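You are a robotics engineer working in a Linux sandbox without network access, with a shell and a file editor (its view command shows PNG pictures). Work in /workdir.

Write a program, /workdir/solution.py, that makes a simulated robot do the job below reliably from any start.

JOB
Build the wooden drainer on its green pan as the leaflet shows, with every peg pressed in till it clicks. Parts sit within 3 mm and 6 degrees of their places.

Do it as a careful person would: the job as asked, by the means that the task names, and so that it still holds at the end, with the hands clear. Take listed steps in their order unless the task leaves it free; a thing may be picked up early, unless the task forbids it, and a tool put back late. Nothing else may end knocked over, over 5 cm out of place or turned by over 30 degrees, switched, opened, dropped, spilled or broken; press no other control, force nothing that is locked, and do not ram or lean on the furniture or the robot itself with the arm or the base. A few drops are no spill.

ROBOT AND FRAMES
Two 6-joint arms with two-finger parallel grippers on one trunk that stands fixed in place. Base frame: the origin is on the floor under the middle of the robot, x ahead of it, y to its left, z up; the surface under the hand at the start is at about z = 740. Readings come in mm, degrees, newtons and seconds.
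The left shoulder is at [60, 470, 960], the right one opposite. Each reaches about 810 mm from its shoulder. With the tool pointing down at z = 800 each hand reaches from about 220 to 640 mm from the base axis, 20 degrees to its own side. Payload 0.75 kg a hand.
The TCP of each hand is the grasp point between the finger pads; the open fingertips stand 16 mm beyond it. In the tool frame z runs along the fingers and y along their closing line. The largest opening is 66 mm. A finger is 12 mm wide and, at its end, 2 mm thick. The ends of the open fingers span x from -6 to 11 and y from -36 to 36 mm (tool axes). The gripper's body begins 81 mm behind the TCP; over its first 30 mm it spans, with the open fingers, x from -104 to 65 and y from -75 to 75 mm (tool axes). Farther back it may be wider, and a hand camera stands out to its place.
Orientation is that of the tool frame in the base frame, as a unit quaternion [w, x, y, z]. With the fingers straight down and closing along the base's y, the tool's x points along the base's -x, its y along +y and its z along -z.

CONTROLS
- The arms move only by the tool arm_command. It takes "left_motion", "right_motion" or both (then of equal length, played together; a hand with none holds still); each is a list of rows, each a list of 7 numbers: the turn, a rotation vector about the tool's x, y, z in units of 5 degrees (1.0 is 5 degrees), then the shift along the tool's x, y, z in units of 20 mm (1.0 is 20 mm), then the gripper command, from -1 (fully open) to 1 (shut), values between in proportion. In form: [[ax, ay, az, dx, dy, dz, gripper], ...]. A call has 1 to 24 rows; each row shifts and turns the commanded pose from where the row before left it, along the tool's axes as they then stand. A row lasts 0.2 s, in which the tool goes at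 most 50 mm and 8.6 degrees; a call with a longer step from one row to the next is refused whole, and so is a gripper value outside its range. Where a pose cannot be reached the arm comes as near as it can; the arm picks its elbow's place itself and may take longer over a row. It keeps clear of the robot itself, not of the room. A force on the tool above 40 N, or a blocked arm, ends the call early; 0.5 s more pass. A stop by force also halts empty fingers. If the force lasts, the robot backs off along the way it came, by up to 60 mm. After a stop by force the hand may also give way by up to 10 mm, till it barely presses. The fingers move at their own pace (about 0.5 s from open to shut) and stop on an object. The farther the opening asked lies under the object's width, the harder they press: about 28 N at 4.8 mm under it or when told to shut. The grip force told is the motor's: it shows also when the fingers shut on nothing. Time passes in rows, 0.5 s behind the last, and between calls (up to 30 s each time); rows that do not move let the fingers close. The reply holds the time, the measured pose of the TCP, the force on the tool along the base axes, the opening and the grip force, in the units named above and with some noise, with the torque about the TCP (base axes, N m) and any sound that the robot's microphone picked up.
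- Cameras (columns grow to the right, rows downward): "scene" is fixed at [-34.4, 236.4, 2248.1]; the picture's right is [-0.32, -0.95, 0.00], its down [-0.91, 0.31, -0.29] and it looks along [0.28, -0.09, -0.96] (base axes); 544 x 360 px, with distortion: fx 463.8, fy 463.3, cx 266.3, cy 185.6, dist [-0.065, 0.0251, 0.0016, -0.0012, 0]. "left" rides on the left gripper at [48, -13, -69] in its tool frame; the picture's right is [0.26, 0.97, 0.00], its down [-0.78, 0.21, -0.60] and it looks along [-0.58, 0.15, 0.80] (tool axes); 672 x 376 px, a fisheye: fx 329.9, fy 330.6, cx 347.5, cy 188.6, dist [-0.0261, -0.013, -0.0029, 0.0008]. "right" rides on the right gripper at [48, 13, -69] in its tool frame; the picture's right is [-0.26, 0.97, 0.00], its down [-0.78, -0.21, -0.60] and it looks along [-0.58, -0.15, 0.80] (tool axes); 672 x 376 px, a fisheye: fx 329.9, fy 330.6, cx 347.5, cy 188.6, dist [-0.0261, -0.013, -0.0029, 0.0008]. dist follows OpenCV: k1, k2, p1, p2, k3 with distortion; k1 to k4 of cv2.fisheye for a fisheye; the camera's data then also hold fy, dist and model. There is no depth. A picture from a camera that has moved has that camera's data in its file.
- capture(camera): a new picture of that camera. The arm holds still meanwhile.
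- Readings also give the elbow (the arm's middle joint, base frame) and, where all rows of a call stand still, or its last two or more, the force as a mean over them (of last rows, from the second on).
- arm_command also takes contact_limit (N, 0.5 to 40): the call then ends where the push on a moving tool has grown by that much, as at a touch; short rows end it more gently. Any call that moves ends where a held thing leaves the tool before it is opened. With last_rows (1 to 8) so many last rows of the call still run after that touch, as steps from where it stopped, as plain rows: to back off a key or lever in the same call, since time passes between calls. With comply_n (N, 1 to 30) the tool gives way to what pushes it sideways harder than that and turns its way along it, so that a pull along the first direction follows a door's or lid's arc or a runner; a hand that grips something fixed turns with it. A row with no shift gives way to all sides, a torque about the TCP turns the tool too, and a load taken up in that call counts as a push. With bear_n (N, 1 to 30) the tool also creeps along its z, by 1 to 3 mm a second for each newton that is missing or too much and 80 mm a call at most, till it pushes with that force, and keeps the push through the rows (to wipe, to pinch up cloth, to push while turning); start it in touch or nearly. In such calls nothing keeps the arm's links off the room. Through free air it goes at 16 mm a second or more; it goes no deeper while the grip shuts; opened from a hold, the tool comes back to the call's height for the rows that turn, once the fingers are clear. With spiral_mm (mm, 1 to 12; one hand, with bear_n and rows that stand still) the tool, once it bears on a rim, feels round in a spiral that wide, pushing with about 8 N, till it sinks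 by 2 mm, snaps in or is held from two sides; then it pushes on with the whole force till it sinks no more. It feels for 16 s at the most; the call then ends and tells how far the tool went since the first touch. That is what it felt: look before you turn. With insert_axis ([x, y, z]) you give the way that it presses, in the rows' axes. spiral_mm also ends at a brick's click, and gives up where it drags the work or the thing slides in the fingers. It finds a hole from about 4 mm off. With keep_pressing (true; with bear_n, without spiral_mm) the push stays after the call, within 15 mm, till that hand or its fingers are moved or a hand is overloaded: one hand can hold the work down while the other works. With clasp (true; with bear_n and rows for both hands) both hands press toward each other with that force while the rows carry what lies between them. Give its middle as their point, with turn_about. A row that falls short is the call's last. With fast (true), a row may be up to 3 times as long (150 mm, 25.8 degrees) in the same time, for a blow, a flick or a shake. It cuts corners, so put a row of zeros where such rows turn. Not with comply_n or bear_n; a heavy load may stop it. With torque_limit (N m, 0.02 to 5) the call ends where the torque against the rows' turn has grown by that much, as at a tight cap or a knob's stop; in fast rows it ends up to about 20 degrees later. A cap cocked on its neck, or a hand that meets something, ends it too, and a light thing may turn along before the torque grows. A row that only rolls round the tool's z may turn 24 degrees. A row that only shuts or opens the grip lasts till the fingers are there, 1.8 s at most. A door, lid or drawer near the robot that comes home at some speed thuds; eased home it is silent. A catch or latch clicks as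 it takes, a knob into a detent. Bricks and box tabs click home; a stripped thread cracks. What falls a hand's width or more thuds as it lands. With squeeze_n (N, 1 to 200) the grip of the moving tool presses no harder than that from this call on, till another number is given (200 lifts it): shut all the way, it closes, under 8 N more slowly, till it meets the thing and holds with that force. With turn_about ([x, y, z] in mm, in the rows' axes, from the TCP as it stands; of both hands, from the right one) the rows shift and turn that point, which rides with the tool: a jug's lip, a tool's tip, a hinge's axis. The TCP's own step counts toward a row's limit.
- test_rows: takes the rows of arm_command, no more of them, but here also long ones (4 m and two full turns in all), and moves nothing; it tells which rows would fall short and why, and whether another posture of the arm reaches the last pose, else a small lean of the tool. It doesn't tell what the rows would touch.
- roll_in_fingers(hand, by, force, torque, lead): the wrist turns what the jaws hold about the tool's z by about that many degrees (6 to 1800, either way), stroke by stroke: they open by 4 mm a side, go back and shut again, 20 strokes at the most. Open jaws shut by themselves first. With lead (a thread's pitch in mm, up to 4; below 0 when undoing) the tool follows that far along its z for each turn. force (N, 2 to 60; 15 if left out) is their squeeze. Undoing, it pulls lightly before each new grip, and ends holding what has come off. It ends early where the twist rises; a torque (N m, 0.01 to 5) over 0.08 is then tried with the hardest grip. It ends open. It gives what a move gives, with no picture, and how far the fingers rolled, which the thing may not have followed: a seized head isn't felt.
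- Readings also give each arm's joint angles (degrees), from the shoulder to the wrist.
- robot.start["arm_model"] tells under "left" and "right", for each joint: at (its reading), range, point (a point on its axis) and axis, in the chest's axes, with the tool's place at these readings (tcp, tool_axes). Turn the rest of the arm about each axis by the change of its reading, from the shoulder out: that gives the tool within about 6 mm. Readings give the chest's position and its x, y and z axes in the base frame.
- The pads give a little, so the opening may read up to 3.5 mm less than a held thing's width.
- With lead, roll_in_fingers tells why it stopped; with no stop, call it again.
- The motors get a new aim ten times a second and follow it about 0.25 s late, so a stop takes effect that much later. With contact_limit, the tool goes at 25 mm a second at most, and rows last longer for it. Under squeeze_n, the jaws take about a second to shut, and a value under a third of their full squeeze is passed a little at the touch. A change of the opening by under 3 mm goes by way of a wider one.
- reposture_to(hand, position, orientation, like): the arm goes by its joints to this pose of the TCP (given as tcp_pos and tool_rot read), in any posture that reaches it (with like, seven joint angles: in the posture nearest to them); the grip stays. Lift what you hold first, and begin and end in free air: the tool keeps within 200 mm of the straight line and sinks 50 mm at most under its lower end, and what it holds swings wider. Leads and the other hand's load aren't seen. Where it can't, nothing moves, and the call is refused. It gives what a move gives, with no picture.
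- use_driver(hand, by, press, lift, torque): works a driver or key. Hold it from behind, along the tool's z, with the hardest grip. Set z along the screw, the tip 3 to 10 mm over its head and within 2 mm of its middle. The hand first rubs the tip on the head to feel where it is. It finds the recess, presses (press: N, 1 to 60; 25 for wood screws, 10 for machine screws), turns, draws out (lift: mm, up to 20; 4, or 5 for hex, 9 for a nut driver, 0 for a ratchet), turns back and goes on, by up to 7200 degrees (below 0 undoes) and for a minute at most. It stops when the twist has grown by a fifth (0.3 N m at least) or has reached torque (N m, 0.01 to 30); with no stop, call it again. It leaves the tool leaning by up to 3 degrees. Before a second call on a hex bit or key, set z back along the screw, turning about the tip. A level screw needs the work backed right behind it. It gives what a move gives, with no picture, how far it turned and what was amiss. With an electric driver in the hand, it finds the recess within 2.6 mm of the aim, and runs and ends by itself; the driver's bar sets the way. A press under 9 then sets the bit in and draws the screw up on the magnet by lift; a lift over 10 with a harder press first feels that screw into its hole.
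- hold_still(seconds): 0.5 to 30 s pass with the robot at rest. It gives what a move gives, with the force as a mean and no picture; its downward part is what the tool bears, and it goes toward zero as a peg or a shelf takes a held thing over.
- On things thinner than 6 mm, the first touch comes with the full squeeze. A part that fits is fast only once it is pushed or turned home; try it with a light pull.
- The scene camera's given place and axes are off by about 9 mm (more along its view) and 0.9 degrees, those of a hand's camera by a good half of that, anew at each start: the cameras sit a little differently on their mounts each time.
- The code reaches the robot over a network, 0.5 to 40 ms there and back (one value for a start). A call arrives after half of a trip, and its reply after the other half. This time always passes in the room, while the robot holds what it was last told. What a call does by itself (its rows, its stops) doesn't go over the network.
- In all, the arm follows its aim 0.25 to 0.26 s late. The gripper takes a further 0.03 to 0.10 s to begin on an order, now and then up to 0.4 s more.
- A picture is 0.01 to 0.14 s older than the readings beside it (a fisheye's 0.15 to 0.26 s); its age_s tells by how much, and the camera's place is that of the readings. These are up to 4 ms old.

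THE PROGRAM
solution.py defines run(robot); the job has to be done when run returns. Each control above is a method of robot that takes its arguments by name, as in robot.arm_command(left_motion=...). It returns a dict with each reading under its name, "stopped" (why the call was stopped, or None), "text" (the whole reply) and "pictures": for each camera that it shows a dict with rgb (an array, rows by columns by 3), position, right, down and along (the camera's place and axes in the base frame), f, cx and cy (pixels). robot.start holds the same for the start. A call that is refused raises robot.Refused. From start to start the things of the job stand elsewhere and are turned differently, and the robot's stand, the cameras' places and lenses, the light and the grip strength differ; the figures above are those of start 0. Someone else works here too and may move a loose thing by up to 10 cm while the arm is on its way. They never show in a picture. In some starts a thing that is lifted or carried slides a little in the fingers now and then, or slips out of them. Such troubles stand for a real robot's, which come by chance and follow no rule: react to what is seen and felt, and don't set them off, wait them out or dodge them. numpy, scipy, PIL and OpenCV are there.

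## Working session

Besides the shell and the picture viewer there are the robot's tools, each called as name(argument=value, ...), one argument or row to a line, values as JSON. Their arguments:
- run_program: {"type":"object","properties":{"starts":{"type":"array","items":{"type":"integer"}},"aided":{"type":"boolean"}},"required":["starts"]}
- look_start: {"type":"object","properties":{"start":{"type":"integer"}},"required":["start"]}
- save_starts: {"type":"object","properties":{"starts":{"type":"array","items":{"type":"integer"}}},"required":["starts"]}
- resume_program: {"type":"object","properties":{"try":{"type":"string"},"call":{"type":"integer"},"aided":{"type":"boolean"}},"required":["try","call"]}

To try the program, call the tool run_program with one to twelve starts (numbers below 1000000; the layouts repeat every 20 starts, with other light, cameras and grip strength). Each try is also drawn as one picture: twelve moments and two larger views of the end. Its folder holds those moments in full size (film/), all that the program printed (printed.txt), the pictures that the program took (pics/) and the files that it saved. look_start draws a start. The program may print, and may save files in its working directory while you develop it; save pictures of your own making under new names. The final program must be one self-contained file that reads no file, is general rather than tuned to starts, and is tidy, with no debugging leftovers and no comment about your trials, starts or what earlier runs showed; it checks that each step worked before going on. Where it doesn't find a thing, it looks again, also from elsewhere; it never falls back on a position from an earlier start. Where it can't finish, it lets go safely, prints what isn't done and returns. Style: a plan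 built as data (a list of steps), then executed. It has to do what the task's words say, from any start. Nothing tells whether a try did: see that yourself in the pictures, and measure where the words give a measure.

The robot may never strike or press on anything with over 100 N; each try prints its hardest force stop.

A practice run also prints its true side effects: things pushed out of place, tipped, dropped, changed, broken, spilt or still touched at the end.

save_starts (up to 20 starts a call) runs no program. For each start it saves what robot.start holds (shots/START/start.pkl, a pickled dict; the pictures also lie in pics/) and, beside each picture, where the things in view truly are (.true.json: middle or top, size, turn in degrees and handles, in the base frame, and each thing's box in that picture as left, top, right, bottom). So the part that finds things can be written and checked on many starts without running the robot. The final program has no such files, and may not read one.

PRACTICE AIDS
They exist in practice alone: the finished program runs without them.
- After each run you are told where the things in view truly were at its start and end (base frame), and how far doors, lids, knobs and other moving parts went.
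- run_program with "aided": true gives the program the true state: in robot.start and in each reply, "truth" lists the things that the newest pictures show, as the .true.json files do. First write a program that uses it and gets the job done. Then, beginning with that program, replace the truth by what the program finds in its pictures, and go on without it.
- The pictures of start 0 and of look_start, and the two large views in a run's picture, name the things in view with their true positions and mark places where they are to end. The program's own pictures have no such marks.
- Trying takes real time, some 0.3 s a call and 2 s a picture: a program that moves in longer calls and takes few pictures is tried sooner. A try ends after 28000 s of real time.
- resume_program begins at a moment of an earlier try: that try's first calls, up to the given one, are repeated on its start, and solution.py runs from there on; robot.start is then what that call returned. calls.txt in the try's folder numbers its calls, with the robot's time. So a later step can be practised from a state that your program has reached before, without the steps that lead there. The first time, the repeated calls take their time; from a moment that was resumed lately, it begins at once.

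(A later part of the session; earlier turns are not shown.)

```bash
cd /workdir; cat src/e_arm.py src/f_fit.py
```

```text
# ---------------------------------------------------------------- arms

OPEN, SHUT = 66.0, 0.0
PINCH = np.array([4.0, 0.0, 10.0])
PLAY = np.array([0.15, 0.15, 0.15, 0.5, 0.5, 0.5])
FRICTION = np.array([0.14, 1.1, 0.42, 0.15, 0.2, 0.25])
JITTER = np.array([0.05, 0.1, 0.1, 0.15, 0.15, 0.1])
STIFFNESS = np.array([43.0, 265.0, 227.0, 78.0, 37.0, 10.4]) * 1000


class Lag:
    """Learns how far each joint rests from its command: an offset, and a band of friction around it."""

    def __init__(self, commanded):
        self.offset, self.band = np.zeros(6), FRICTION.copy()
        self.cov = np.diag(np.r_[np.zeros(6), 0.1 + 0.3 * FRICTION, 0.3 * FRICTION] ** 2)
        self.lose_command(commanded, (0.8, 0.8, 0.3, 4, 4, 7))

    def lose_command(self, commanded, sigma):
        self.cov[:6] = self.cov[:, :6] = 0
        self.cov[:6, :6] = adjoint(commanded) * np.square(sigma) @ adjoint(commanded).T

    @staticmethod
    def load(joints):
        return np.r_[1, 0.2 + norm(chain(joints)[2][:2, 3]) / 550, 1, 1, 1, 1]

    def lead(self, joints, sense):
        return (sense * self.band - self.offset) * self.load(joints)

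    def learn(self, joints, aim, sense, run):
        """Takes in where a free move ended; returns the correction of the commanded pose."""
        moved, load = run > 0.1, np.diag(self.load(joints))
        drift = np.r_[np.zeros(6), 0.3 + FRICTION, 0.5 * FRICTION]
        self.cov += np.diag(drift ** 2) * (0.05 ** 2 + 0.04 ** 2 * min(norm(run), 50))
        by_command = np.linalg.pinv(joint_slopes(aim)) @ adjoint(inverse(chain(aim)[-1]))
        slope = np.c_[by_command, load, -sense * load][moved]
        gain = self.cov @ slope.T @ np.linalg.inv(slope @ self.cov @ slope.T + np.diag(JITTER[moved] ** 2))
        step = gain @ (joints - aim + self.lead(joints, sense))[moved]
        self.cov -= gain @ slope @ self.cov
        self.offset += step[6:12]
        self.band = np.clip(self.band + step[12:], 0.3 * FRICTION, 2 * FRICTION)
        return stepped(step[:6])


class Arm:
    """One arm: turns joint paths into rows and leads each joint by what its friction holds back."""

    def __init__(self, robot, belief, side):
        self.robot, self.side = robot, side
        self.base = Frame(belief, None, pose(position=SHOULDERS[side]), (0.5, 0.5, 0.5, 8, 8, 8))
        self.links = Linkage(belief, self.base, (0.8, 0.8, 1.0, 2.5, 3.0, 3.0))
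        self.tool = Frame(belief, self.links, pose(), PLAY)
        self.read(robot.start)
        self.commanded, self.aim = chain(self.joints)[-1], self.joints
        self.mount = inverse(shifted(self.commanded, SHOULDERS[side])) @ camera_pose(robot.start["pictures"][side])
        self.eye = Frame(belief, self.tool, self.mount, (0.4, 0.4, 0.4, 4, 4, 8))
        self.lag = Lag(self.commanded)
        self.opening, self.load, self.calibrated = OPEN, None, []

    @property
    def joints(self):
        return self.links.joints

    def read(self, reply):
        w, x, y, z = reply[self.side + "_tool_rot"]
        self.read_pose(pose(Rotation.from_quat([x, y, z, w]).as_matrix(), reply[self.side + "_tcp_pos"]))
        self.width = reply[self.side + "_gripper_width"]

    def read_pose(self, tool):
        joints = joints_for(shifted(tool, -np.array(SHOULDERS[self.side])))
        keep = np.exp(-0.02 - norm(joints - self.joints) / 30)
        self.links.joints = joints
        self.links.correct(0.0)
        self.links.doubt(np.full(6, 0.03 * np.sqrt(1 - keep)))
        self.tool.local = stepped(keep * step_of(self.tool.local))
        self.tool.doubt(PLAY * np.sqrt(1 - keep ** 2), keep)

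    def solve(self, tool):
        """The joint readings at which the tool truly has this pose."""
        return joints_for(inverse(self.base.local) @ tool @ inverse(self.tool.local)) - self.links.offsets

    def frames(self, joints):
        upper, fore, wrist, tool = (self.base.local @ link for link in chain(joints + self.links.offsets))
        return upper, fore, wrist, tool @ self.tool.local

    def line_to(self, target):
        start = self.tool.world()
        step = step_of(inverse(start) @ target)
        return self.solve(start @ stepped(np.linspace(0, 1, 2 + int(norm(step) / 8))[:, None] * step))

    def follow(self, path, pace=1.0, force=None):
        """Runs along a joint path. With a force (N, base axes) the tool is in touch and ends pushing so."""
        rows, expected, sense = [], self.joints, np.zeros(6)
        run = np.zeros(6)
        waypoints = paced(path, pace)
        for count, joints in enumerate(waypoints, 1):
            change = np.where(abs(joints - expected) > 0.03, joints - expected, 0.0)
            run = np.where(change * sense < 0, 0, run) + abs(change)
            sense = np.where(change, np.sign(change), sense)
            expected = expected + change
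            self.aim = np.where(sense, expected + self.lag.lead(expected, sense), self.aim)
            push = 0.0 if force is None else self.sag_under(joints, force) * count / len(waypoints)
            rows += self.rows_to(self.aim + push)
        reply = self.send(rows + self.rows_to(self.aim + push))
        if force is None:
            self.commanded = self.lag.learn(self.joints, self.aim, sense, run) @ self.commanded
            self.aim = joints_for(self.commanded)
        return reply

    def sag_under(self, joints, force):
        torques = (force @ chain(joints)[-1][:3, :3]) @ joint_slopes(joints)[3:] / RAD
        return np.degrees(torques / STIFFNESS)

    def rest(self, opening=None):
        """Stops pushing on anything, and then sets the fingers."""
        self.aim = self.joints + self.lag.lead(self.joints, 0)
        rows = self.rows_to(self.aim) + self.rows_to(self.aim)
        if opening is not None:
            self.opening = opening
            rows += self.rows_to(self.aim)
        return self.send(rows)

    def grip(self, opening):
        self.opening = opening
        return self.send(self.rows_to(self.aim) + self.rows_to(self.aim))

    def rows_to(self, joints):
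        step = step_of(inverse(self.commanded) @ chain(joints)[-1])
        count = 1 + int(max(norm(step[:3]) / 8.4, norm(step[3:]) / 49))
        poses = self.commanded @ stepped(np.linspace(0, 1, count + 1)[:, None] * step)
        self.commanded = poses[-1]
        rows = step_of(inverse(poses[:-1]) @ poses[1:]) / (5, 5, 5, 20, 20, 20)
        return [row + [1 - 2 * self.opening / OPEN] for row in rows.round(7).tolist()]

    def send(self, rows):
        for first in range(0, len(rows), 24):
            reply = self.robot.arm_command(**{self.side + "_motion": rows[first:first + 24]})
            self.read(reply)
            if reply["stopped"]:
                self.commanded, self.aim = chain(self.joints)[-1], self.joints
                self.lag.lose_command(self.commanded, (0.5, 0.5, 0.5, 4, 4, 4))
                raise Trouble(f"the {self.side} arm was stopped: {reply['stopped']}")
        return reply


def paced(path, pace):
    """Waypoints along a joint path, one for each row, starting and ending gently."""
    path = np.asarray(path)
    tools = chain(path)[-1]
    steps = step_of(inverse(tools[:-1]) @ tools[1:])
    effort = np.max([norm(steps[:, :3]) / 7, norm(steps[:, 3:]) / 40, abs(np.diff(path, axis=0)).max(1) / 10], 0)
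    along = np.r_[0, np.cumsum(effort + 1e-9)] / pace
    count = int(along[-1] + min(4, 2 * np.sqrt(along[-1]))) + 1
    speed = np.minimum(np.minimum(np.arange(count), np.arange(count)[::-1]) + 1, 4)
    marks = np.cumsum(speed) / speed.sum() * along[-1]
    return np.array([np.interp(marks, along, column) for column in path.T]).T


def joint_line(*corners):
    legs = [np.linspace(a, b, 2 + int((abs(b - a) / (1.5, 1.5, 2, 4, 4, 6)).max())) for a, b in zip(corners, corners[1:])]
    return np.vstack(legs)
# ---------------------------------------------------------------- matching shapes with a picture

Fit = namedtuple("Fit", "placed info pull floor score seen share")


class Matcher:
    """Fits a rigid group of bodies to a view.

    Bodies are (shape, pose in the group's frame), blockers (shape, pose in the camera's
    frame), and "placed" is always the group's pose in the camera's frame.
    """

    def __init__(self, view, bodies, blockers=()):
        self.view, self.bodies, self.blockers = view, bodies, list(blockers)

    def samples(self, placed):
        """The edge samples that no body hides, and the weight that they have without the blockers."""
        rows = []
        for shape, local in self.bodies:
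            edges = shape.edges(inverse(placed @ local)[:3, 3])
            rows.append(np.c_[apply(local, edges[:, :3]), edges[:, 3:6] @ local[:3, :3].T, edges[:, 6:]])
        rows = self.unhidden(np.vstack(rows), placed, [(shape, placed @ local) for shape, local in self.bodies])
        ahead = unit(apply(placed, rows[:, :3]))[:, 2] > 0.4
        return self.unhidden(rows[ahead], placed, self.blockers), rows[:, 6].sum()

    @staticmethod
    def unhidden(rows, placed, blockers):
        for shape, where in blockers:
            back = inverse(where)
            rows = rows[~shape.hides(back[:3, 3], apply(back @ placed, rows[:, :3]))]
        return rows

    def linearise(self, placed, rows):
        """Pixels, edge normals, the pixels' slopes over a step of the group, and weights."""
        points = apply(placed, rows[:, :3])
        uv = self.view.project(points)
        by_shift = np.stack([self.view.project(points + 0.01 * axis) - uv for axis in placed[:3, :3].T], -1) / 0.01
        tangents = np.einsum("nij,nj->ni", by_shift, rows[:, 3:6])
        slopes = np.concatenate([-by_shift @ skew(rows[:, :3]) * RAD, by_shift], -1)
        return uv, unit(tangents[:, ::-1] * (1, -1)), slopes, rows[:, 6] * np.minimum(norm(tangents) / 4, 1)

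    def fit(self, placed, cov):
        """The best fit within the covariance, or None where too little can be seen."""
        rows = self.samples(placed)[0]
        uv, normals, slopes, weights = self.linearise(placed, rows)
        shown = self.view.shows(uv)
        if weights[shown].sum() < 6:
            return None
        spread = np.sqrt(np.einsum("nij,jk,nik->n", slopes[shown], cov, slopes[shown]).mean())
        starts = [np.zeros(6)]
        if spread > 2.5:
            near = weights * (abs(uv - (self.view.width / 2, self.view.height / 2))
                              < np.array([self.view.width, self.view.height]) / 2 + spread).all(1)
            starts = starts * int(spread < 8) + self.search(uv, normals, slopes, near, cov, spread)
        results = [self.refine(placed, cov, start) for start in starts]
        return max(results, key=lambda result: result[0])[1]

    def search(self, uv, normals, slopes, weights, cov, spread):
        """A few unlike steps that lay the edges on edges of the picture."""
        random = np.random.default_rng(0)
        bins = direction_bins(normals)
        odds = weights / np.sqrt(np.bincount(bins, weights, BINS) + 0.03 * weights.sum())[bins]
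        chosen = np.searchsorted(np.cumsum(odds), (np.arange(200) + 0.5) / 200 * odds.sum())
        root = np.linalg.cholesky(cov)
        moves = (slopes[chosen] @ root).reshape(-1, 6).T
        tries = random.normal(size=(int(np.clip(20 * spread ** 2, 600, 5000)), 6)) * 1.2
        for reach in [r for r in (8, 4) if r < spread] + [2, 2]:
            spots = uv[chosen] + (tries @ moves).reshape(len(tries), -1, 2)
            scores = self.view.edge_map(reach)[(bins[chosen],) + self.view.pixels(spots)].mean(1)
            best = tries[np.argsort(0.002 * norm(tries) ** 2 - scores)[:30]]
            scatter = np.linalg.cholesky(np.linalg.inv(moves @ moves.T / 200 / (0.4 * reach) ** 2 + 4 * np.eye(6)))
            tries = np.vstack([best, np.repeat(best, 30, 0) + random.normal(size=(900, 6)) @ scatter.T])
        kept = []
        for one in best:
            if all(abs((one - other) @ moves).max() > 5 for other in kept):
                kept.append(one)
        return [root @ one for one in kept[:2]]

    def refine(self, expected, cov, step):
        prior = np.linalg.inv(cov)
        for reach, blur, afresh in ((6, 2.5, True), (4, 1.3, False), (2, 0.8, True)):
            placed = expected @ stepped(step)
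            if afresh:
                rows, whole = self.samples(placed)
                rows = rows[self.view.shows(self.view.project(apply(placed, rows[:, :3])))]
                if len(rows) < 6:
                    return -np.inf, None
            uv, normals, slopes, weights = self.linearise(placed, rows)
            slopes = np.einsum("ni,nij->nj", normals, slopes)
            offsets, clear = self.view.edges_near(uv, normals, rows[:, 7], reach)
            change = np.zeros(6)
            for _ in range(6):
                miss, trust = match(offsets - (slopes @ change)[:, None], clear, blur)
                weighted = slopes.T * (trust * weights / (2 * blur) ** 2)
                info = weighted @ slopes
                pull = weighted @ miss + info @ (step + change)
                change = np.linalg.solve(info + prior, pull) - step
            step = step_of(stepped(step) @ stepped(change))
        placed = expected @ stepped(step)
        fit = Fit(placed, info, pull - info @ np.linalg.solve(info + prior, pull),
                  self.floor(placed, rows, uv, normals, trust * weights + 1e-9),
                  self.score(rows, weights, trust), weights.sum(), rows[:, 6].sum() / whole)
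        return fit.score * min(1, fit.seen / 20) - 0.003 * step @ prior @ step, fit

    @staticmethod
    def score(rows, weights, trust):
        """The share of edges borne out, with extra weight on those across the weakest axis."""
        across = weights[:, None] * (1 - unit(rows[:, 3:6]) ** 2)
        overall = trust @ weights / weights.sum()
        return np.sqrt(overall * ((trust @ across + 2 * overall) / (across.sum(0) + 2)).min())

    def tint_match(self, placed):
        """From 0.6 to 1, how well the colour of the first body suits it."""
        shape, local = self.bodies[0]
        uv = self.view.project(apply(placed @ local, shape.core()))
        uv = uv[self.view.shows(uv)]
        if shape.tint is None or not len(uv):
            return 1.0
        tint = np.median(np.log(self.view.colours(uv[None])[0].clip(0) + 3) @ [[1, 1], [0, -2], [-1, 1]], 0)
        return max(0.6, 1 - abs(tint - np.clip(tint, *shape.tint)) @ (1, 2))

    @staticmethod
    def floor(placed, rows, uv, normals, weights):
        """The error of a fit that more samples would not lessen."""
        middle = np.average(rows[:, :3], 0, weights)
        ray = middle - inverse(placed)[:3, 3]
        extent = np.sqrt(np.average((normals * (uv - np.average(uv, 0, weights))).sum(1) ** 2, 0, weights))
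        cov = np.diag(np.repeat([0.1 + 6 / (extent + 5), 0.1 + norm(ray) / 1500], 3) ** 2)
        cov[3:, 3:] += np.outer(ray, ray) * (0.002 + 0.25 / (extent + 1)) ** 2
        return adjoint(at(*middle)) @ cov @ adjoint(at(*middle)).T


def template(bodies, rest, count=80):
    """Points and headings of the top edges of a resting group, with the rarer headings favoured."""
    rows = []
    for shape, local in bodies:
        where = rest @ local
        edges = shape.edges(apply(inverse(where), where[:3, 3] + 1e4 * EZ))
        points, tangents = apply(where, edges[:, :3]), unit(edges[:, 3:6] @ where[:3, :3].T)
        top = points[:, 2].max(initial=0)
        keep = (points[:, 2] > top - 4) & (abs(tangents[:, 2]) < 0.5)
        rows.append(np.c_[points[:, :2], np.full(len(points), round(top)), heading(tangents), edges[:, 6]][keep])
    rows = np.vstack(rows)
    sector = np.round(rows[:, 3] / 90).astype(int) % 2
    odds = np.cumsum(rows[:, 4] / np.sqrt(np.bincount(sector, rows[:, 4])[sector]))
    rows = rows[np.searchsorted(odds, (np.arange(count) + 0.5) / count * odds[-1])]
    return rows[:, :3], rows[:, 3]


def proposals(view, bodies, rest, yaws, low, high, count):
    """Poses, between the corners low and high, at which the top edges of the resting group show best."""
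    cell, headings = 3.0, 12
    camera, edge_map = view.eye.world(), view.edge_map(3 if view.fisheye else 1)
    points, directions = template(bodies, rest)
    rim = int(norm(points[:, :2]).max() / cell) + 2
    nx, ny = ((np.asarray(high) - low) / cell).astype(int) + 1
    x, y = np.meshgrid(low[0] + cell * np.arange(-rim, nx + rim), low[1] + cell * np.arange(-rim, ny + rim), indexing="ij")
    layers = {}
    for z in set(points[:, 2]):
        ground = apply(inverse(camera), np.stack([x, y, np.full_like(x, z)], -1))
        uv = view.project(ground)
        by_x, by_y = ((view.project(ground + camera[axis, :3]) - uv).astype(np.float32) for axis in (0, 1))
        pixels = view.pixels(uv)
        for k, a in enumerate(np.arange(headings) * np.pi / headings):
            across = (direction_bins(by_x * float(np.cos(a)) + by_y * float(np.sin(a))) + BINS // 2) % BINS
            layers[z, k] = edge_map[(across,) + pixels]
    scores = np.zeros((len(yaws), nx, ny), np.float32)
    for total, yaw in zip(scores, yaws):
        cells = np.round(points @ rz(yaw)[:2].T / cell).astype(int) + rim
        for (i, j), z, k in zip(cells, points[:, 2], np.round((directions + yaw) * headings / 180) % headings):
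            total += layers[z, k][i:i + nx, j:j + ny]
    best, found = scores.max(0), []
    for _ in range(count):
        i, j = np.unravel_index(best.argmax(), best.shape)
        found.append(pose(rz(yaws[scores[:, i, j].argmax()]), (low[0] + cell * i, low[1] + cell * j, 0)) @ rest)
        best[max(i - 5, 0):i + 6, max(j - 5, 0):j + 6] = -np.inf
    return found
```

```bash
cd /workdir; cat src/g_scene.py src/h_grasps.py src/i_planner.py; cat dev/build.py dev/lib.py dev/drawing.py dev/plan0.py
```

```text
# ---------------------------------------------------------------- the scene

HAND_BOXES = [((-27, -76, -122), (27, 76, -78)), ((-27, -55, -78), (27, 55, -60)), ((27, -27, -98), (66, 27, -60)),
              ((-106, -24, -142), (-27, 24, -92)), ((-28, -32, -230), (28, 32, -122))]
FINGER_EDGE = [(-19.06, 4.95, -34), (-10, 2.42, -9), (-1.1, -0.12, 15), (8.9, 0.29, 16), (16.87, 20.54, -26.5)]
FLAT = np.array([0.05, 0.05, 8, 50, 50, 0.2])
ANYHOW = np.array([8.0, 8, 8, 50, 50, 8])
SNUG = np.array([0.5, 0.5, 0.5, 0.4, 0.4, 0.4])
TRUSTED, CERTAIN = 0.45, 0.6


def box(frame, low, high):
    return frame @ at(*np.add(low, high) / 2), abs(np.subtract(high, low)) / 2


def arm_boxes(links):
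    upper, fore, _, tool = links
    return [box(upper, (-30, -35, 0), (70, 35, 330)), box(fore, (-30, -45, -30), (330, 45, 30))] + [
        box(tool, *corners) for corners in HAND_BOXES]


def finger_shape(side):
    shape = Shape("finger", (0, 0, 0))
    shape.path(np.array(FINGER_EDGE) * (1, side, 1), 1, -side, spacing=1.0)
    return shape


FINGERS = {side: finger_shape(side) for side in (-1, 1)}


class Thing(Frame):
    def __init__(self, belief, shape):
        super().__init__(belief, None, pose(), np.zeros(6))
        self.shape, self.name, self.found = shape, shape.name, False


class Scene:
    """What the robot knows of its arms and of the things, kept up to date from pictures."""

    def __init__(self, robot):
        self.robot, self.belief, self.things = robot, Belief(), []
        self.left, self.right = self.arms = [Arm(robot, self.belief, side) for side in SHOULDERS]
        self.overhead = Frame(self.belief, None, camera_pose(robot.start["pictures"]["scene"]), (0.7, 0.7, 0.7, 7, 7, 14))
        self.pan, self.stand, self.pot = map(self.add, (PAN, STAND, POT))
        self.bars = [self.add(shape) for shape in (GLASS_RAIL, PLATE_RAIL, PLATE_RAIL, BEARER, BEARER)]
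        for shape, local in ON_STAND:
            self.add(shape).put(self.stand, local, SNUG)
        self.divider = self.things[-1]

    def add(self, shape):
        self.things.append(Thing(self.belief, shape))
        return self.things[-1]

    def other(self, arm):
        return self.left if arm is self.right else self.right

    def capture(self, arm=None):
        name = arm.side if arm else "scene"
        return self.view_of(arm, self.robot.capture(camera=name)["pictures"][name])

    def view_of(self, arm, data):
        """The picture as a view, with the robot's own parts masked out."""
        view = View(arm.eye if arm else self.overhead, data)
        if arm:
            arm.read_pose(camera_pose(data) @ inverse(arm.mount))
            if not arm.load and len(arm.calibrated) < 6:
                self.calibrate(arm, view)
        for each in self.arms:
            tool = self.belief.relative(view.eye, each.tool)[0]
            for side, hull in itertools.product((-1, 1), FINGER_HULLS):
                view.cover(apply(tool, (hull + EY * each.width / 2) * (1, side, 1)), 4 if arm else 1)
            if each is not arm:
                for frame, half in arm_boxes(each.frames(each.joints)):
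                    view.cover(apply(inverse(view.eye.world()) @ frame, lattice(-half, half, 1000)), 4 if arm else 2)
        return view

    def calibrate(self, arm, view):
        """Places the hand's camera by the outline of the fingers."""
        fingers = [(shape, at(0, side * arm.width / 2, 0)) for side, shape in FINGERS.items()]
        placed, _, cov = self.belief.relative(view.eye, arm.tool)
        fit = Matcher(view, fingers).fit(placed, cov + np.diag(SNUG ** 2))
        if fit and fit.score > 0.5:
            self.fuse(view, arm.tool, fit)
            arm.calibrated.append(arm.width)

    def fuse(self, view, frame, fit):
        self.belief.fuse(view.eye, frame, fit.placed, fit.info, fit.pull, fit.floor)

    def matcher(self, view, thing, alone=False):
        """Matches the thing, and unless alone all that rides on it; the other things may hide it."""
        group = [each for each in self.things if each is thing or (not alone and each.rides_on(thing))]
        to_thing, to_camera = inverse(thing.world()), inverse(view.eye.world())
        return Matcher(view, [(each.shape, to_thing @ each.world()) for each in group],
                       [(each.shape, to_camera @ each.world()) for each in self.things if each.found and each not in group])

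    def track(self, view, thing, alone=False, slack=None):
        """Follows the thing in the view. True if it is there, False if not, None if that cannot be seen.

        With slack, it may have moved by about that step.
        """
        placed, _, cov = self.belief.relative(view.eye, thing)
        if slack is not None:
            cov = cov + np.diag(np.square(slack))
        fit = self.matcher(view, thing, alone).fit(placed, 1.5 * cov + np.diag((SNUG / 2) ** 2))
        if fit is None or fit.seen < 12:
            return None
        if fit.score < TRUSTED:
            return False if fit.share > 0.3 else None
        if slack is not None:
            thing.doubt(slack)
        self.fuse(view, thing, fit)
        return True

    def sightings(self, view, things, low, high):
        """Pairs of thing and fit for what of their kinds lies between low and high, the clearest first."""
        back, seen = inverse(view.eye.world()), []
        for thing in {thing.shape: thing for thing in things}.values():
            matcher = self.matcher(view, thing)
            for rest, yaws, odds in rests(thing.shape):
                for where in proposals(view, matcher.bodies, rest, yaws, low, high, 4):
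                    sigma = abs(rest[:3, :3].T) @ np.array([(2.5, 2.5, 1.5), (3, 3, 6)]).T
                    fit = matcher.fit(back @ where, np.diag(sigma.T.ravel() ** 2))
                    if fit and fit.score > TRUSTED and fit.share > 0.3:
                        seen.append((thing, fit._replace(score=fit.score * odds * matcher.tint_match(fit.placed))))
        taken = [(thing.shape, back @ thing.world()) for thing in self.things if thing.found]
        for thing, fit in sorted(seen, key=lambda pair: (TRUSTED - pair[1].score) * pair[1].seen):
            if not any(overlap(thing.shape, fit.placed, *body) for body in taken):
                taken.append((thing.shape, fit.placed))
                yield thing, fit

    def detect(self, view, things, low, high):
        """Looks between low and high for those of the things that are not found."""
        wanted = [thing for thing in things if not thing.found]
        for kind, fit in list(self.sightings(view, wanted, low, high)):
            thing = next((each for each in wanted if each.shape is kind.shape and not each.found), None)
            if thing and fit.score > CERTAIN and fit.share > (0.5 if thing is self.pan else 0.7):
                where = view.eye.world() @ fit.placed
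                if thing.shape in (PAN, STAND):
                    height = rests(thing.shape)[0][0][2, 3]
                    thing.put(None, pose(rz(heading(where[:3, 0])), (*where[:2, 3], height)), FLAT)
                else:
                    thing.put(None, where, ANYHOW)
                for each in self.things:
                    each.found |= each.rides_on(thing)
                self.fuse(view, thing, fit)


def rests(shape):
    """The ways in which a thing may lie on the table, each with the turns to try and its odds."""
    if shape is PAN:
        return [(at(0, 0, TABLE + PAN.half[2]), np.arange(0, 360, 2), 1.0)]
    if shape is STAND:
        return [(at(0, 0, TABLE + MAT), np.arange(-14, 15, 2), 1.0)]
    if shape.round:
        ways = [(ry(90), 180, 1.0)]
    elif shape is DIVIDER:
        ways = [(rx(90), 360, 1.0)]
    elif shape is POT:
        ways = [(rx(0), 180, 1.0)]
    else:
        ways = [(rx(0), 180, 1.0), (rx(90), 360, 0.94), (rx(180), 180, 0.86)]
    return [(pose(way, (0, 0, TABLE + MAT / 2 + abs(way[2]) @ shape.half)), np.arange(0, period, 250 / shape.half.max()), odds)
            for way, period, odds in ways]


def box_distance(half, points):
    outside = abs(points) - half
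    return norm(np.maximum(outside, 0)) + np.minimum(outside.max(-1), 0)


def overlap(shape, where, other_shape, other_where):
    """Whether two bodies, given in a camera's frame, claim much the same room."""
    for (a, a_pose), (b, b_pose) in itertools.permutations([(shape, where), (other_shape, other_where)]):
        points = apply(a_pose, lattice(5 - np.maximum(a.half, 5), np.maximum(a.half, 5) - 5, 12))
        inside = [box_distance(b.half, apply(inverse(b_pose), points * scale)) < 1 for scale in (0.96, 1, 1.04)]
        if np.any(inside, 0).mean() > 0.2:
            return True
    return False
# ---------------------------------------------------------------- grasps
# A hold is the thing's pose in the tool's frame. With drop, the fingers cannot
# follow the thing all the way home and let it slide the last millimetres.

Grasp = namedtuple("Grasp", "hold width cost drop")


def symmetries(shape):
    if shape.round:
        turns = pose(rz(np.arange(0, 360, 15)))
        return np.vstack([turns, pose(ry(180)) @ turns])
    return pose(rz(np.array([0, 180])))


def pinches(point, inward, closing, width, tilts, cost=0.0, drop=0.0):
    """Grasps at a point of the thing, with the tool leaning about its closing line by each of the tilts."""
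    upright = np.column_stack([np.cross(closing, inward), closing, inward])
    return [Grasp(inverse(pose(upright @ ry(tilt), point) @ at(*-PINCH)), width, cost, drop) for tilt in tilts]


def grasps(shape):
    """The ways to hold a thing, leaving out those that its symmetries give."""
    x, y, z = shape.half
    tilts, found = (0, -8, 8, -16, 16, -24, 24, -32, 32, -40, 40, -50, 50, -62, 62, -75, 75), []
    if shape.round:
        found += pinches((0, 0, z - 14), -EZ, EY, 2 * y, range(-45, 46, 5))
        found += pinches((0, 0, min(z - 14, 24)), -EZ, EY, 2 * y, (-90, -75, -60, 60, 75, 90), 1.0)
    elif shape is POT:
        for offset in (0, -25, 25, -42, 42):
            found += pinches((offset, 0, z - 14), -EZ, EY, 2 * y, tilts, abs(offset) / 30)
        for side in (-1, 1):
            found += pinches((side * (x - POT_WALL / 2), 0, z - 14), -EZ, EX, POT_WALL, tilts[:9], 2.5)
    elif shape is DIVIDER:
        for offset in (0, -12, 12):
            found += pinches((offset, 0, z - 12), -EZ, EY, 2 * y, tilts, abs(offset) / 20, 5.0)
            found += pinches((1.3 * offset, 0, z - 26), -EZ, EY, 2 * y, tilts, 1.5, 19.0)
        found += pinches((0, 0, z - 19), -EZ, EX, 2 * x, tilts, 2.0, 12.0)
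    else:
        offsets = (-31, 31, -80, 80) if shape is BEARER else (-18, 18, -50, 50, -72, 72)
        for offset, side in itertools.product(offsets, (-1, 1)):
            cost = (offset / 45) ** 2
            found += pinches((offset, 0, side * (16 - z)), -side * EZ, EY, 2 * y, tilts, cost)
            found += pinches((offset, 15.5 - y, 0), -EY, side * EZ, 2 * z, tilts, cost)
    return found


# ---------------------------------------------------------------- clearance

def finger_points():
    points = []
    for z in np.r_[16, 12, np.arange(6, -61, -8)]:
        far, near, outer = -2 - 0.37 * (16 - z), 9 + 0.22 * (16 - z), 2 + 0.44 * (16 - z)
        points.append(lattice((far, 0, z), (near, outer, z), 10))
    return np.vstack(points)


FINGER_POINTS = finger_points()
BODY_POINTS = np.vstack([lattice(low, high, 22) for low, high in HAND_BOXES])
FOREARM_POINTS = np.outer(np.linspace(0, FOREARM, 9), EX)


def hand_points(opening):
    """Points of the hand in the tool's frame, and the room that each needs."""
    finger = FINGER_POINTS + EY * opening / 2
    points = np.vstack([finger, finger * (1, -1, 1), BODY_POINTS])
    return points, np.r_[np.ones(2 * len(finger)), np.full(len(BODY_POINTS), 8.0)]


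def finger_boxes(tool, opening):
    return [box(tool, (-2 - 0.37 * back, side * opening / 2, 16 - back), (9 + 0.22 * back, side * (opening / 2 + 2 + 0.44 * back), front))
            for back, front in ((12, 16), (30, 4), (52, -14), (76, -36)) for side in (-1, 1)]


def clearance(points, radii, boxes, enough=30.0):
    """For each set of points, the least room to spare from the boxes."""
    least = np.full(points.shape[:-1], enough)
    lowest = points[..., 2] - radii - enough
    for frame, half in boxes:
        near = lowest < frame[2, 3] + abs(frame[2, :3]) @ half
        if near.any():
            room = box_distance(half, apply(inverse(frame), points[near])) - np.broadcast_to(radii, near.shape)[near]
            least[near] = np.minimum(least[near], room)
    return least.min(-1)
# ---------------------------------------------------------------- planning

Option = namedtuple("Option", "cost arm grasp turned joints")
Meeting = namedtuple("Meeting", "giver_joints grasp turned")
HANDOVER_COST = 3.0
STAND_OFF = 60.0


def strain(joints):
    """How awkward a posture is; infinite beyond the joints' limits."""
    room = joint_room(joints)
    twist = (joints[..., 3] / 120) ** 2 + (joints[..., 5] / 220) ** 2
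    return np.where(room < 0, np.inf, twist + np.maximum(0, 1 - room / 8) ** 2)


class Planner:
    """Chooses grasps, meeting places and routes that keep clear of everything known."""

    def __init__(self, scene):
        self.scene = scene

    def room(self):
        """The table, the robot's trunk, the leaflet behind the pan and the wall at the table's left end."""
        boxes = [box(at(0, 0, TABLE), (0, -1000, -100), (1200, 1000, 0)), box(pose(), (-300, -300, 0), (60, 300, 1600))]
        if self.scene.stand.found and self.scene.pan.found:
            (x, y), middle = self.scene.stand.local[:2, 3], self.scene.pan.local[1, 3]
            boxes.append(box(pose(ry(30), (x + 230, middle, TABLE)), (0, -260, 0), (150, 260, 305)))
            boxes.append(box(at(x, y + 1037, TABLE), (-800, 0, 0), (800, 300, 1000)))
        return boxes

    def obstacles(self, ignore=(), arm=None):
        """Boxes of the room and the things, and of that arm if one is given."""
        boxes = self.room() + [(thing.world(), thing.shape.half) for thing in self.scene.things
                               if thing.found and thing not in ignore]
        if arm:
            boxes += arm_boxes(arm.frames(arm.joints)) + finger_boxes(arm.tool.world(), arm.width)
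        return boxes

    @staticmethod
    def room_at(arm, joints, opening, boxes, load=None):
        _, fore, _, tool = arm.frames(joints)
        points, radii = hand_points(opening)
        if load:
            points = np.vstack([points, apply(load.local, lattice(-load.shape.half, load.shape.half, 12))])
            radii = np.pad(radii, (0, len(points) - len(radii)))
        points = np.concatenate([apply(tool, points), apply(fore, FOREARM_POINTS)], -2)
        return clearance(points, np.r_[radii, np.full(len(FOREARM_POINTS), 48.0)], boxes)

    def route(self, arm, goal, opening):
        """A joint path to the goal: straight if that is free, else over raised waypoints."""
        boxes = self.obstacles([arm.load], self.scene.other(arm))
        ends = np.array([arm.joints, goal])
        tools = arm.frames(ends)[-1]
        end_room = self.room_at(arm, ends, opening, boxes, arm.load)
        inward = unit((arm.base.local[:3, 3] - tools[:, :3, 3]) * (1, 1, 0))
        lifts = [(0, 0), (30, 0), (70, 10), (120, 40), (190, 70), (110, 130), (260, 120)]
        for pair in sorted(itertools.product(lifts, lifts), key=np.sum):
            up, back = np.transpose(pair)[:, :, None]
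            via = np.where(up > 0, arm.solve(shifted(tools, up * EZ + back * inward)).clip(JOINT_LOW, JOINT_HIGH), ends)
            path = joint_line(ends[0], *via, ends[1])
            travelled = norm((path[:, None] - ends) * (8, 8, 6, 2, 3, 1))
            needed = np.minimum(18, (end_room - 1.5 + 0.15 * travelled).min(1))
            if all((self.room_at(arm, path[k::4], opening, boxes, arm.load) > needed[k::4]).all() for k in (0, 2, 1, 3)):
                return path
        raise Trouble(f"the {arm.side} arm finds no free way")

    def vantage(self, arm, point, distance, unlike=()):
        """Joints from which the hand's camera sees the point well, from another side than the ones tried."""
        turns, leans = (grid.ravel() for grid in np.meshgrid(np.arange(-120, 121, 15), np.arange(-20, 41, 6)))
        tools = pose(rz(heading(point - arm.base.local[:3, 3]) + turns) @ ry(-leans) @ DOWN)
        eyes = tools @ arm.eye.local
        rays = eyes[:, :3, :3] @ unit((0, -0.17, 1))
        joints = arm.solve(shifted(tools, point - distance * rays - eyes[:, :3, 3]))
        costs = strain(joints) + (angle_between(rays, -EZ) / 30) ** 2 + (leans / 40) ** 2
        for ray in unlike:
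            costs += 3 * np.exp(-(angle_between(rays, ray) / 20) ** 2)
        boxes = self.obstacles([arm.load], self.scene.other(arm))
        for k in np.argsort(costs)[:np.isfinite(costs).sum()]:
            if self.room_at(arm, joints[k], OPEN, boxes, arm.load) > 20:
                return costs[k], joints[k], rays[k]
        return np.inf, None, None

    def options(self, thing, where, arm, ways, lift, placing=False):
        """For each grasp, the easiest free posture that has the thing at this pose or a like one; best first."""
        turned = symmetries(thing.shape)
        boxes = self.obstacles([thing])
        tools = (where @ turned)[None] @ inverse(np.array([grasp.hold for grasp in ways]))[:, None]
        if placing:
            tools = shifted(tools, np.array([grasp.drop for grasp in ways])[:, None, None] * EZ)
        joints = arm.solve(shifted(tools[:, :, None], np.outer((0, lift / 2, lift), EZ)))
        lean = angle_between(tools[..., :3, 2], -EZ)
        costs = strain(joints).max(-1) + np.where(lean < 65, (lean / (16 if placing else 35)) ** 2, np.inf)
        found = []
        for grasp, grasp_costs, postures in zip(ways, costs, joints):
            for k in np.argsort(grasp_costs)[:min(8, np.isfinite(grasp_costs).sum())]:
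                room = self.room_at(arm, postures[k], min(OPEN, grasp.width + 6), boxes).min()
                if room > -1:
                    found.append(Option(grasp_costs[k] + grasp.cost / 2 + max(0, 2 - room) / 2, arm, grasp, turned[k], postures[k, 0]))
                    break
        return sorted(found, key=lambda option: option.cost)

    def best_pick(self, thing, seat, lift):
        """The pick from which the thing gets to its seat most easily, and the cost of the whole way."""
        ways, arms = grasps(thing.shape), self.scene.arms
        picks = [option for arm in arms for option in self.options(thing, thing.world(), arm, ways, 35)]
        places = [option for arm in arms for option in self.options(thing, seat, arm, ways, lift, True)]
        pairs = [(pick.cost + place.cost + HANDOVER_COST * (pick.arm is not place.arm), pick, place)
                 for pick in picks for place in places if pick.arm is not place.arm or pick.grasp is place.grasp]
        for cost, pick, place in sorted(pairs, key=lambda pair: pair[0])[:1500]:
            if pick.arm is place.arm or self.meeting(thing, pick.arm, pick.grasp, pick.joints, place):
                return pick._replace(cost=cost)
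        raise Trouble(f"no way is found to take the {thing.name} to its place")

    def meeting(self, thing, giver, grasp, coming_from, place):
        """Where the giver can hold the thing out, so that the other hand gets the grasp that it needs."""
        turned, opening = symmetries(thing.shape), min(OPEN, place.grasp.width + 14)
        takes = grasp.hold @ turned @ inverse(place.grasp.hold)
        apart = norm(apply(takes, -90 * EZ) + 90 * EZ) > 100
        turned, takes = turned[apart], takes[apart]
        if not len(takes):
            return None
        hand = [box(pose(), *corners) for corners in HAND_BOXES] + finger_boxes(pose(), grasp.width + 4)
        points, radii = hand_points(opening)
        free = clearance(apply(takes, points), radii, hand) > 5
        turned, takes = turned[free], takes[free]
        if not len(takes):
            return None
        random = np.random.default_rng(0)
        spots = random.uniform((-60, -120, TABLE + 150), (50, 120, TABLE + 290), (1500, 3)) + self.scene.stand.local[0, 3] * EX
        tools = pose(Rotation.random(len(spots), random).as_matrix(), spots) @ inverse(grasp.hold)
        giving = giver.solve(tools)
        costs = strain(giving) + (norm(giving - coming_from) / 200) ** 2 + (spots[:, 2] - TABLE) / 300
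        best = np.argsort(costs)[:200]
        tools, giving, costs = tools[best], giving[best], costs[best]
        taking = place.arm.solve(tools[:, None, None] @ takes[None, :, None] @ pose(position=np.outer((0, -STAND_OFF), EZ)))
        leaving = giver.solve(tools @ at(0, 0, -STAND_OFF))
        costs = (costs + strain(leaving))[:, None] + strain(taking).sum(-1) + (norm(taking[:, :, 0] - place.joints) / 200) ** 2
        boxes = self.obstacles([thing])
        for i, k in zip(*np.unravel_index(np.argsort(costs, None)[:min(40, np.isfinite(costs).sum())], costs.shape)):
            if (self.room_at(giver, np.array([giving[i], leaving[i]]), OPEN, boxes).min() > 20
                    and self.room_at(place.arm, taking[i, k], OPEN, boxes + arm_boxes(giver.frames(giving[i]))[:2]).min() > 20
                    and clearance(apply(tools[i] @ grasp.hold, thing.shape.core()), 6, boxes) > 20):
                return Meeting(giving[i], place.grasp, turned[k])
        return None
import glob,sys
def build(extra=(),out='/workdir/solution.py'):
    parts=[open(f).read().strip('\n') for f in sorted(glob.glob('/workdir/src/*.py'))]+[open(f'/workdir/dev/{e}.py').read() for e in extra]
    s='\n\n\n'.join(parts)+'\n'
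    if out: open(out,'w').write(s)
    return s
if __name__=='__main__':
    s=build(sys.argv[1:]);compile(s,'solution.py','exec');print(len(s.splitlines()),'lines')
import sys,pickle,json,time,glob,os; sys.path.insert(0,'/workdir/dev')
for _f in sorted(glob.glob('/workdir/src/*.py')): exec(compile(open(_f).read(),_f,'exec'))
from sheet import sheet
np.set_printoptions(suppress=True,precision=2,linewidth=200)
exec(open('/workdir/dev/drawing.py').read())
def unpack(r):
    r=dict(r);r['pictures']={k:dict(p,rgb=cv2.imdecode(p['rgb'],1)) for k,p in r['pictures'].items()};return r
class Obj: pass
def survey(s):
    L=pickle.load(open(f'/workdir/data/survey{s}.pkl','rb'));r=Obj();r.start=unpack(L[0][1]);return r,L[1:18]
def truths(s):
    seen={}
    for c in ['scene','left','right']:
        for t in json.load(open(f'/workdir/shots/{s%20}/pics/000_{c}.true.json'))['things']: seen[(t['name'],tuple(t['centre']))]=t
    return list(seen.values())
KEY={'pan':'pan','bearer':'bearer','plate rail':'plate rail','glass rail':'glass rail','pot':'cutlery','divider':'divider'}
def true_of(s,name):
    T=truths(s)
    if name=='peg stand':
        c=[t for t in T if 'divider' in t['name']][0]['centre'];return [(np.array([c[0]-157,c[1]-62,748]),0,0)]
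    return [(np.array(t['centre']),t['yaw']+90*(name in('bearer','pot')),t['tilt']) for t in T if KEY[name] in t['name']]
def survey_view(s,want):
    r,L=survey(s);S=Scene(r);k=-1
    for e in L:
        if e[0]=='move': getattr(S,e[1]).read(e[5]);continue
        k+=1;v=S.view_of(getattr(S,e[1],None),unpack(e[2])['pictures'][e[1]])
        if k==want: return S,v
def overlay(scene,view,things=None,sc=1,fits=None,mask=True):
    im=(255*(view.data['rgb']/255.)**.7).astype(np.uint8)
    if mask: im[view.clear==0,2]=150
    if sc>1: im=cv2.resize(im,None,fx=sc,fy=sc,interpolation=cv2.INTER_CUBIC)
    if fits is None: fits=[(scene.matcher(view,t,True),scene.belief.relative(view.eye,t)[0]) for t in (things or scene.things) if t.found]
    for m,placed in fits:
        rows=m.samples(placed)[0]
        if not len(rows): continue
        uv,n,_,w=m.linearise(placed,rows);ok=view.shows(uv)
        if not ok.any(): continue
        off,cl=view.edges_near(uv[ok],n[ok],rows[ok,7],2);r,t=match(off,cl,.8)
        p=((uv[ok]+.5)*sc).astype(int);im[p[:,1],p[:,0]]=np.where(t[:,None]>.4,(0,255,0),(255,0,0))
    return im
exec(open('/workdir/dev/lib.py').read())
def true_scene(s):
    r=Obj();r.start=pickle.load(open(f'/workdir/shots/{s}/start.pkl','rb'));S=Scene(r)
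    for n in('pan','peg stand','pot','bearer','plate rail','glass rail'):
        for t,(c,y,tl) in zip([t for t in S.things if t.name==n],true_of(s,n)): t.local=pose(rz(y)@rx(90*(tl>45)),c)
    for t in S.things: t.found=True
    return S
def seats(S):
    g,p1,p2,b1,b2=S.bars;pegs=S.things[8:21]
    yield b1,S.pan,pose(rz(90),(-130,0,10)),30
    yield b2,S.pan,pose(rz(90),(60,0,10)),30
    for t,y in((g,62),(p1,0),(p2,-62)): yield t,S.pan,at(-35,y,17),40
    for t,(r,x) in zip(pegs[10:]+pegs[:10],[(r,x) for r in(g,p1,p2) for x in r.shape.holes]): yield t,r,at(x,0,12-HOLE_DEPTH+t.shape.half[2]),40
    yield S.pot,S.pan,pose(rz(90),(133,0,39.5)),30
    yield S.divider,S.pot,pose(rz(90),(0,0,10)),100
def job(a):
    s,pull=a;S=true_scene(s);P=Planner(S);o=[];t0=time.process_time();S.pan.local[0,3]-=pull
    for t,par,l,lift in seats(S):
        try:
            p=P.best_pick(t,par.world()@l,lift)
            b=min([x for a in S.arms for x in P.options(t,par.world()@l,a,grasps(t.shape),lift,True)],key=lambda x:x.cost)
            o.append(f'{p.arm.side[0]}{p.cost:.0f}{b.arm.side[0].upper()}{angle_between(chain(b.joints)[-1][:3,2],-EZ):.0f}')
        except Trouble: o.append('XX')
        t.put(par,l,SNUG)
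    return f'{s} {pull} t{time.process_time()-t0:.0f} '+' '.join(o[:5])+' | '+' '.join(o[5:8])+' | '+' '.join(o[8:13:2])+' | '+' '.join(o[18:])
if __name__=='__main__':
    from multiprocessing import Pool
    print('\n'.join(Pool(2).map(job,[(s,0) for s in range(20)]+[(s,45) for s in (2,4,7,12,14,15,16,17)]+[(4,88)])))
```

View /workdir/start0/pics/000_right.png

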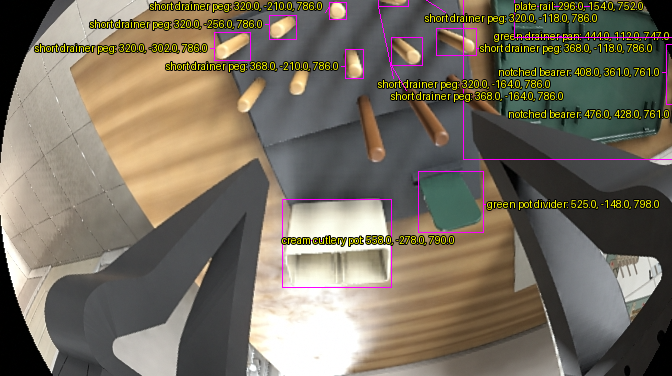

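```bash
cd /workdir; cat dev/x_survey.py dev/det2.py dev/sheet.py; ls runs data; du -sh runs data shots
```

```text
import pickle
def run(robot):
    b=Belief();A={s:Arm(robot,b,s) for s in SHOULDERS};log=[]
    def pack(r):
        r=dict(r);r['pictures']={k:dict(p,rgb=cv2.imencode('.png',p['rgb'])[1]) for k,p in r['pictures'].items()};return r
    log.append(('start',pack(robot.start)))
    def go(s,p,R,w=66,cap=True):
        a=A[s];a.opening=w;q=a.solve(pose(R,p));r=a.follow(joint_line(a.joints,q))
        log.append(('move',s,q,a.joints,a.lag.copy(),r))
        if cap: log.append(('cap',s,pack(robot.capture(camera=s))))
    go('right',(300,-520,1050),DOWN)
    go('left',(330,150,1030),rz(-15)@DOWN,40)
    go('left',(330,330,1030),rz(-15)@DOWN)
    go('left',(330,520,1030),rz(-15)@DOWN)
    go('left',(215,500,1030),ry(10)@DOWN,20)
    log.append(('cap','scene',pack(robot.capture(camera='scene'))))
    go('right',(280,-350,1030),rz(15)@DOWN,20)
    go('right',(400,-380,1050),rz(15)@DOWN)
    go('right',(300,-100,1030),rz(30)@DOWN)
    if abs(robot.start['left_tcp_pos'][0]-287)<1 and abs(robot.start['left_tcp_pos'][1]-41)<1:
        go('right',(330,-200,1000),DOWN,66,False)
        go('left',(330,40,1020),rz(-105)@ry(-70)@DOWN)
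        go('right',(330,-200,1000),rz(-90)@DOWN,66,False);log.append(('cap','left',pack(robot.capture(camera='left'))))
        go('right',(330,-200,1000),rz(90)@DOWN,12,False);log.append(('cap','left',pack(robot.capture(camera='left'))))
        go('right',(330,-140,1060),rz(90)@ry(-90)@DOWN,12,False);log.append(('cap','left',pack(robot.capture(camera='left'))))
    pickle.dump(log,open('log.pkl','wb'))
exec(open('/workdir/dev/lib.py').read())
cv2.setNumThreads(1)
def job(s):
    r,L=survey(s);S=Scene(r);out=[];k=-1
    for e in L:
        if e[0]=='move': getattr(S,e[1]).read(e[5]);continue
        k+=1;v=S.view_of(getattr(S,e[1],None),unpack(e[2])['pictures'][e[1]]);F=[]
        if k in(1,5,8): F+=S.sightings(v,[S.pan],(300,-200),(700,300))
        if k in(5,6): F+=S.sightings(v,[S.stand],(250,-500),(650,-100))
        if k in(0,5,7,8): F+=S.sightings(v,[S.pot],(250,-650),(800,-150))
        if k in(1,2,3,5): F+=S.sightings(v,S.bars,(230,-150),(750,800))
        for t,f in F:
            W=v.eye.world()@f.placed;roll=angle_between(W[:3,2],EZ)
            d=min((norm(W[:2,3]-c[:2])+2*abs(wrap(heading(W[:3,0])-y,360 if t is S.pan else 180))+(abs(tl-roll)>45)*100) for c,y,tl in true_of(s,t.name))
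            if f.score<.5 or f.share<.5: continue
            m=S.matcher(v,t)
            P=np.vstack([apply(l,np.vstack([lattice(np.minimum(a+3,(a+b)/2),np.maximum(b-3,(a+b)/2),8) for a,b in sh.boxes or [(-sh.half*[0,0,1],sh.half*[0,0,1])]])) for sh,l in m.bodies if sh is not STAND])
            uv=v.project(apply(f.placed,P));uv=uv[v.shows(uv)];c=v.colours(uv[None])[0]+3;ch=np.c_[np.log(c[:,0]/c[:,1]),np.log(c[:,1]/c[:,2])];md=np.median(ch,0)
            o=overlay(S,v,fits=[(m,f.placed)],sc=2,mask=False);x,y=(uv.mean(0)*2).astype(int);o=np.pad(o,((150,150),(150,150),(0,0)))[y:y+300,x:x+300]
            out.append((s,k,t.name,d,f.score,f.share,f.seen,*md,np.mean(norm(ch-md)),np.percentile(c.mean(1),75)/np.median(v.rgb[v.clear>0]),o))
    return out
from multiprocessing import Pool
R=sum(Pool(2).map(job,range(12)),[]);pickle.dump(R,open('/tmp/det2.pkl','wb'));ims=[];lab=[]
for n in ('pan','peg stand','pot','bearer','plate rail','glass rail'):
    for sc in(0,1):
        g=np.array([x[4:11] for x in R if x[2]==n and (x[1]==5)==sc and x[3]<(40 if sc else 70)])
        print(n,sc,len(g),g.min(0),g.max(0))
        for x in sorted([x for x in R if x[2]==n and (x[1]==5)==sc and x[3]>=(40 if sc else 70)],key=lambda x:-x[4])[:3]:
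            print('    bad',x[:2],int(x[3]),np.array(x[4:11]))
            if not sc: ims.append(x[-1]);lab.append(x[:3])
sheet(ims,'view/a.png',5,.8,lab)
import cv2,numpy as np
def sheet(ims,path,cols=2,scale=1,labels=None):
    ims=[cv2.resize(np.ascontiguousarray(i),None,fx=scale,fy=scale,interpolation=cv2.INTER_CUBIC if scale>1 else cv2.INTER_AREA) for i in ims]
    h=max(i.shape[0] for i in ims);w=max(i.shape[1] for i in ims)
    W=np.zeros((h*((len(ims)+cols-1)//cols),w*cols,3),np.uint8)
    for k,i in enumerate(ims):
        if i.ndim==2: i=np.dstack([i]*3)
        i=i.copy()
        if labels: cv2.putText(i,str(labels[k]),(4,14),0,0.45,(255,255,0),1,cv2.LINE_AA)
        W[k//cols*h:k//cols*h+i.shape[0],k%cols*w:k%cols*w+i.shape[1]]=i
    cv2.imwrite(path,W[:,:,::-1])
data:
D.pkl
eyes.pkl
parts10.pkl
poses.pkl
survey0.pkl
survey1.pkl
survey10.pkl
survey11.pkl
survey2.pkl
survey3.pkl
survey4.pkl
survey5.pkl
survey6.pkl
survey7.pkl
survey8.pkl
survey9.pkl
tour10_left.pkl
tour10_right.pkl
tour13_left.pkl
tour13_right.pkl
tour14_left.pkl
tour14_right.pkl

runs:
002_start13
003_start13
004_start10
005_start10
006_start10
006_start13
006_start14
007_start10
008_start0
008_start1
008_start10
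008_start11
008_start2
008_start3
008_start4
008_start5
008_start6
008_start7
008_start8
008_start9
232M	runs
212M	data
59M	shots
```

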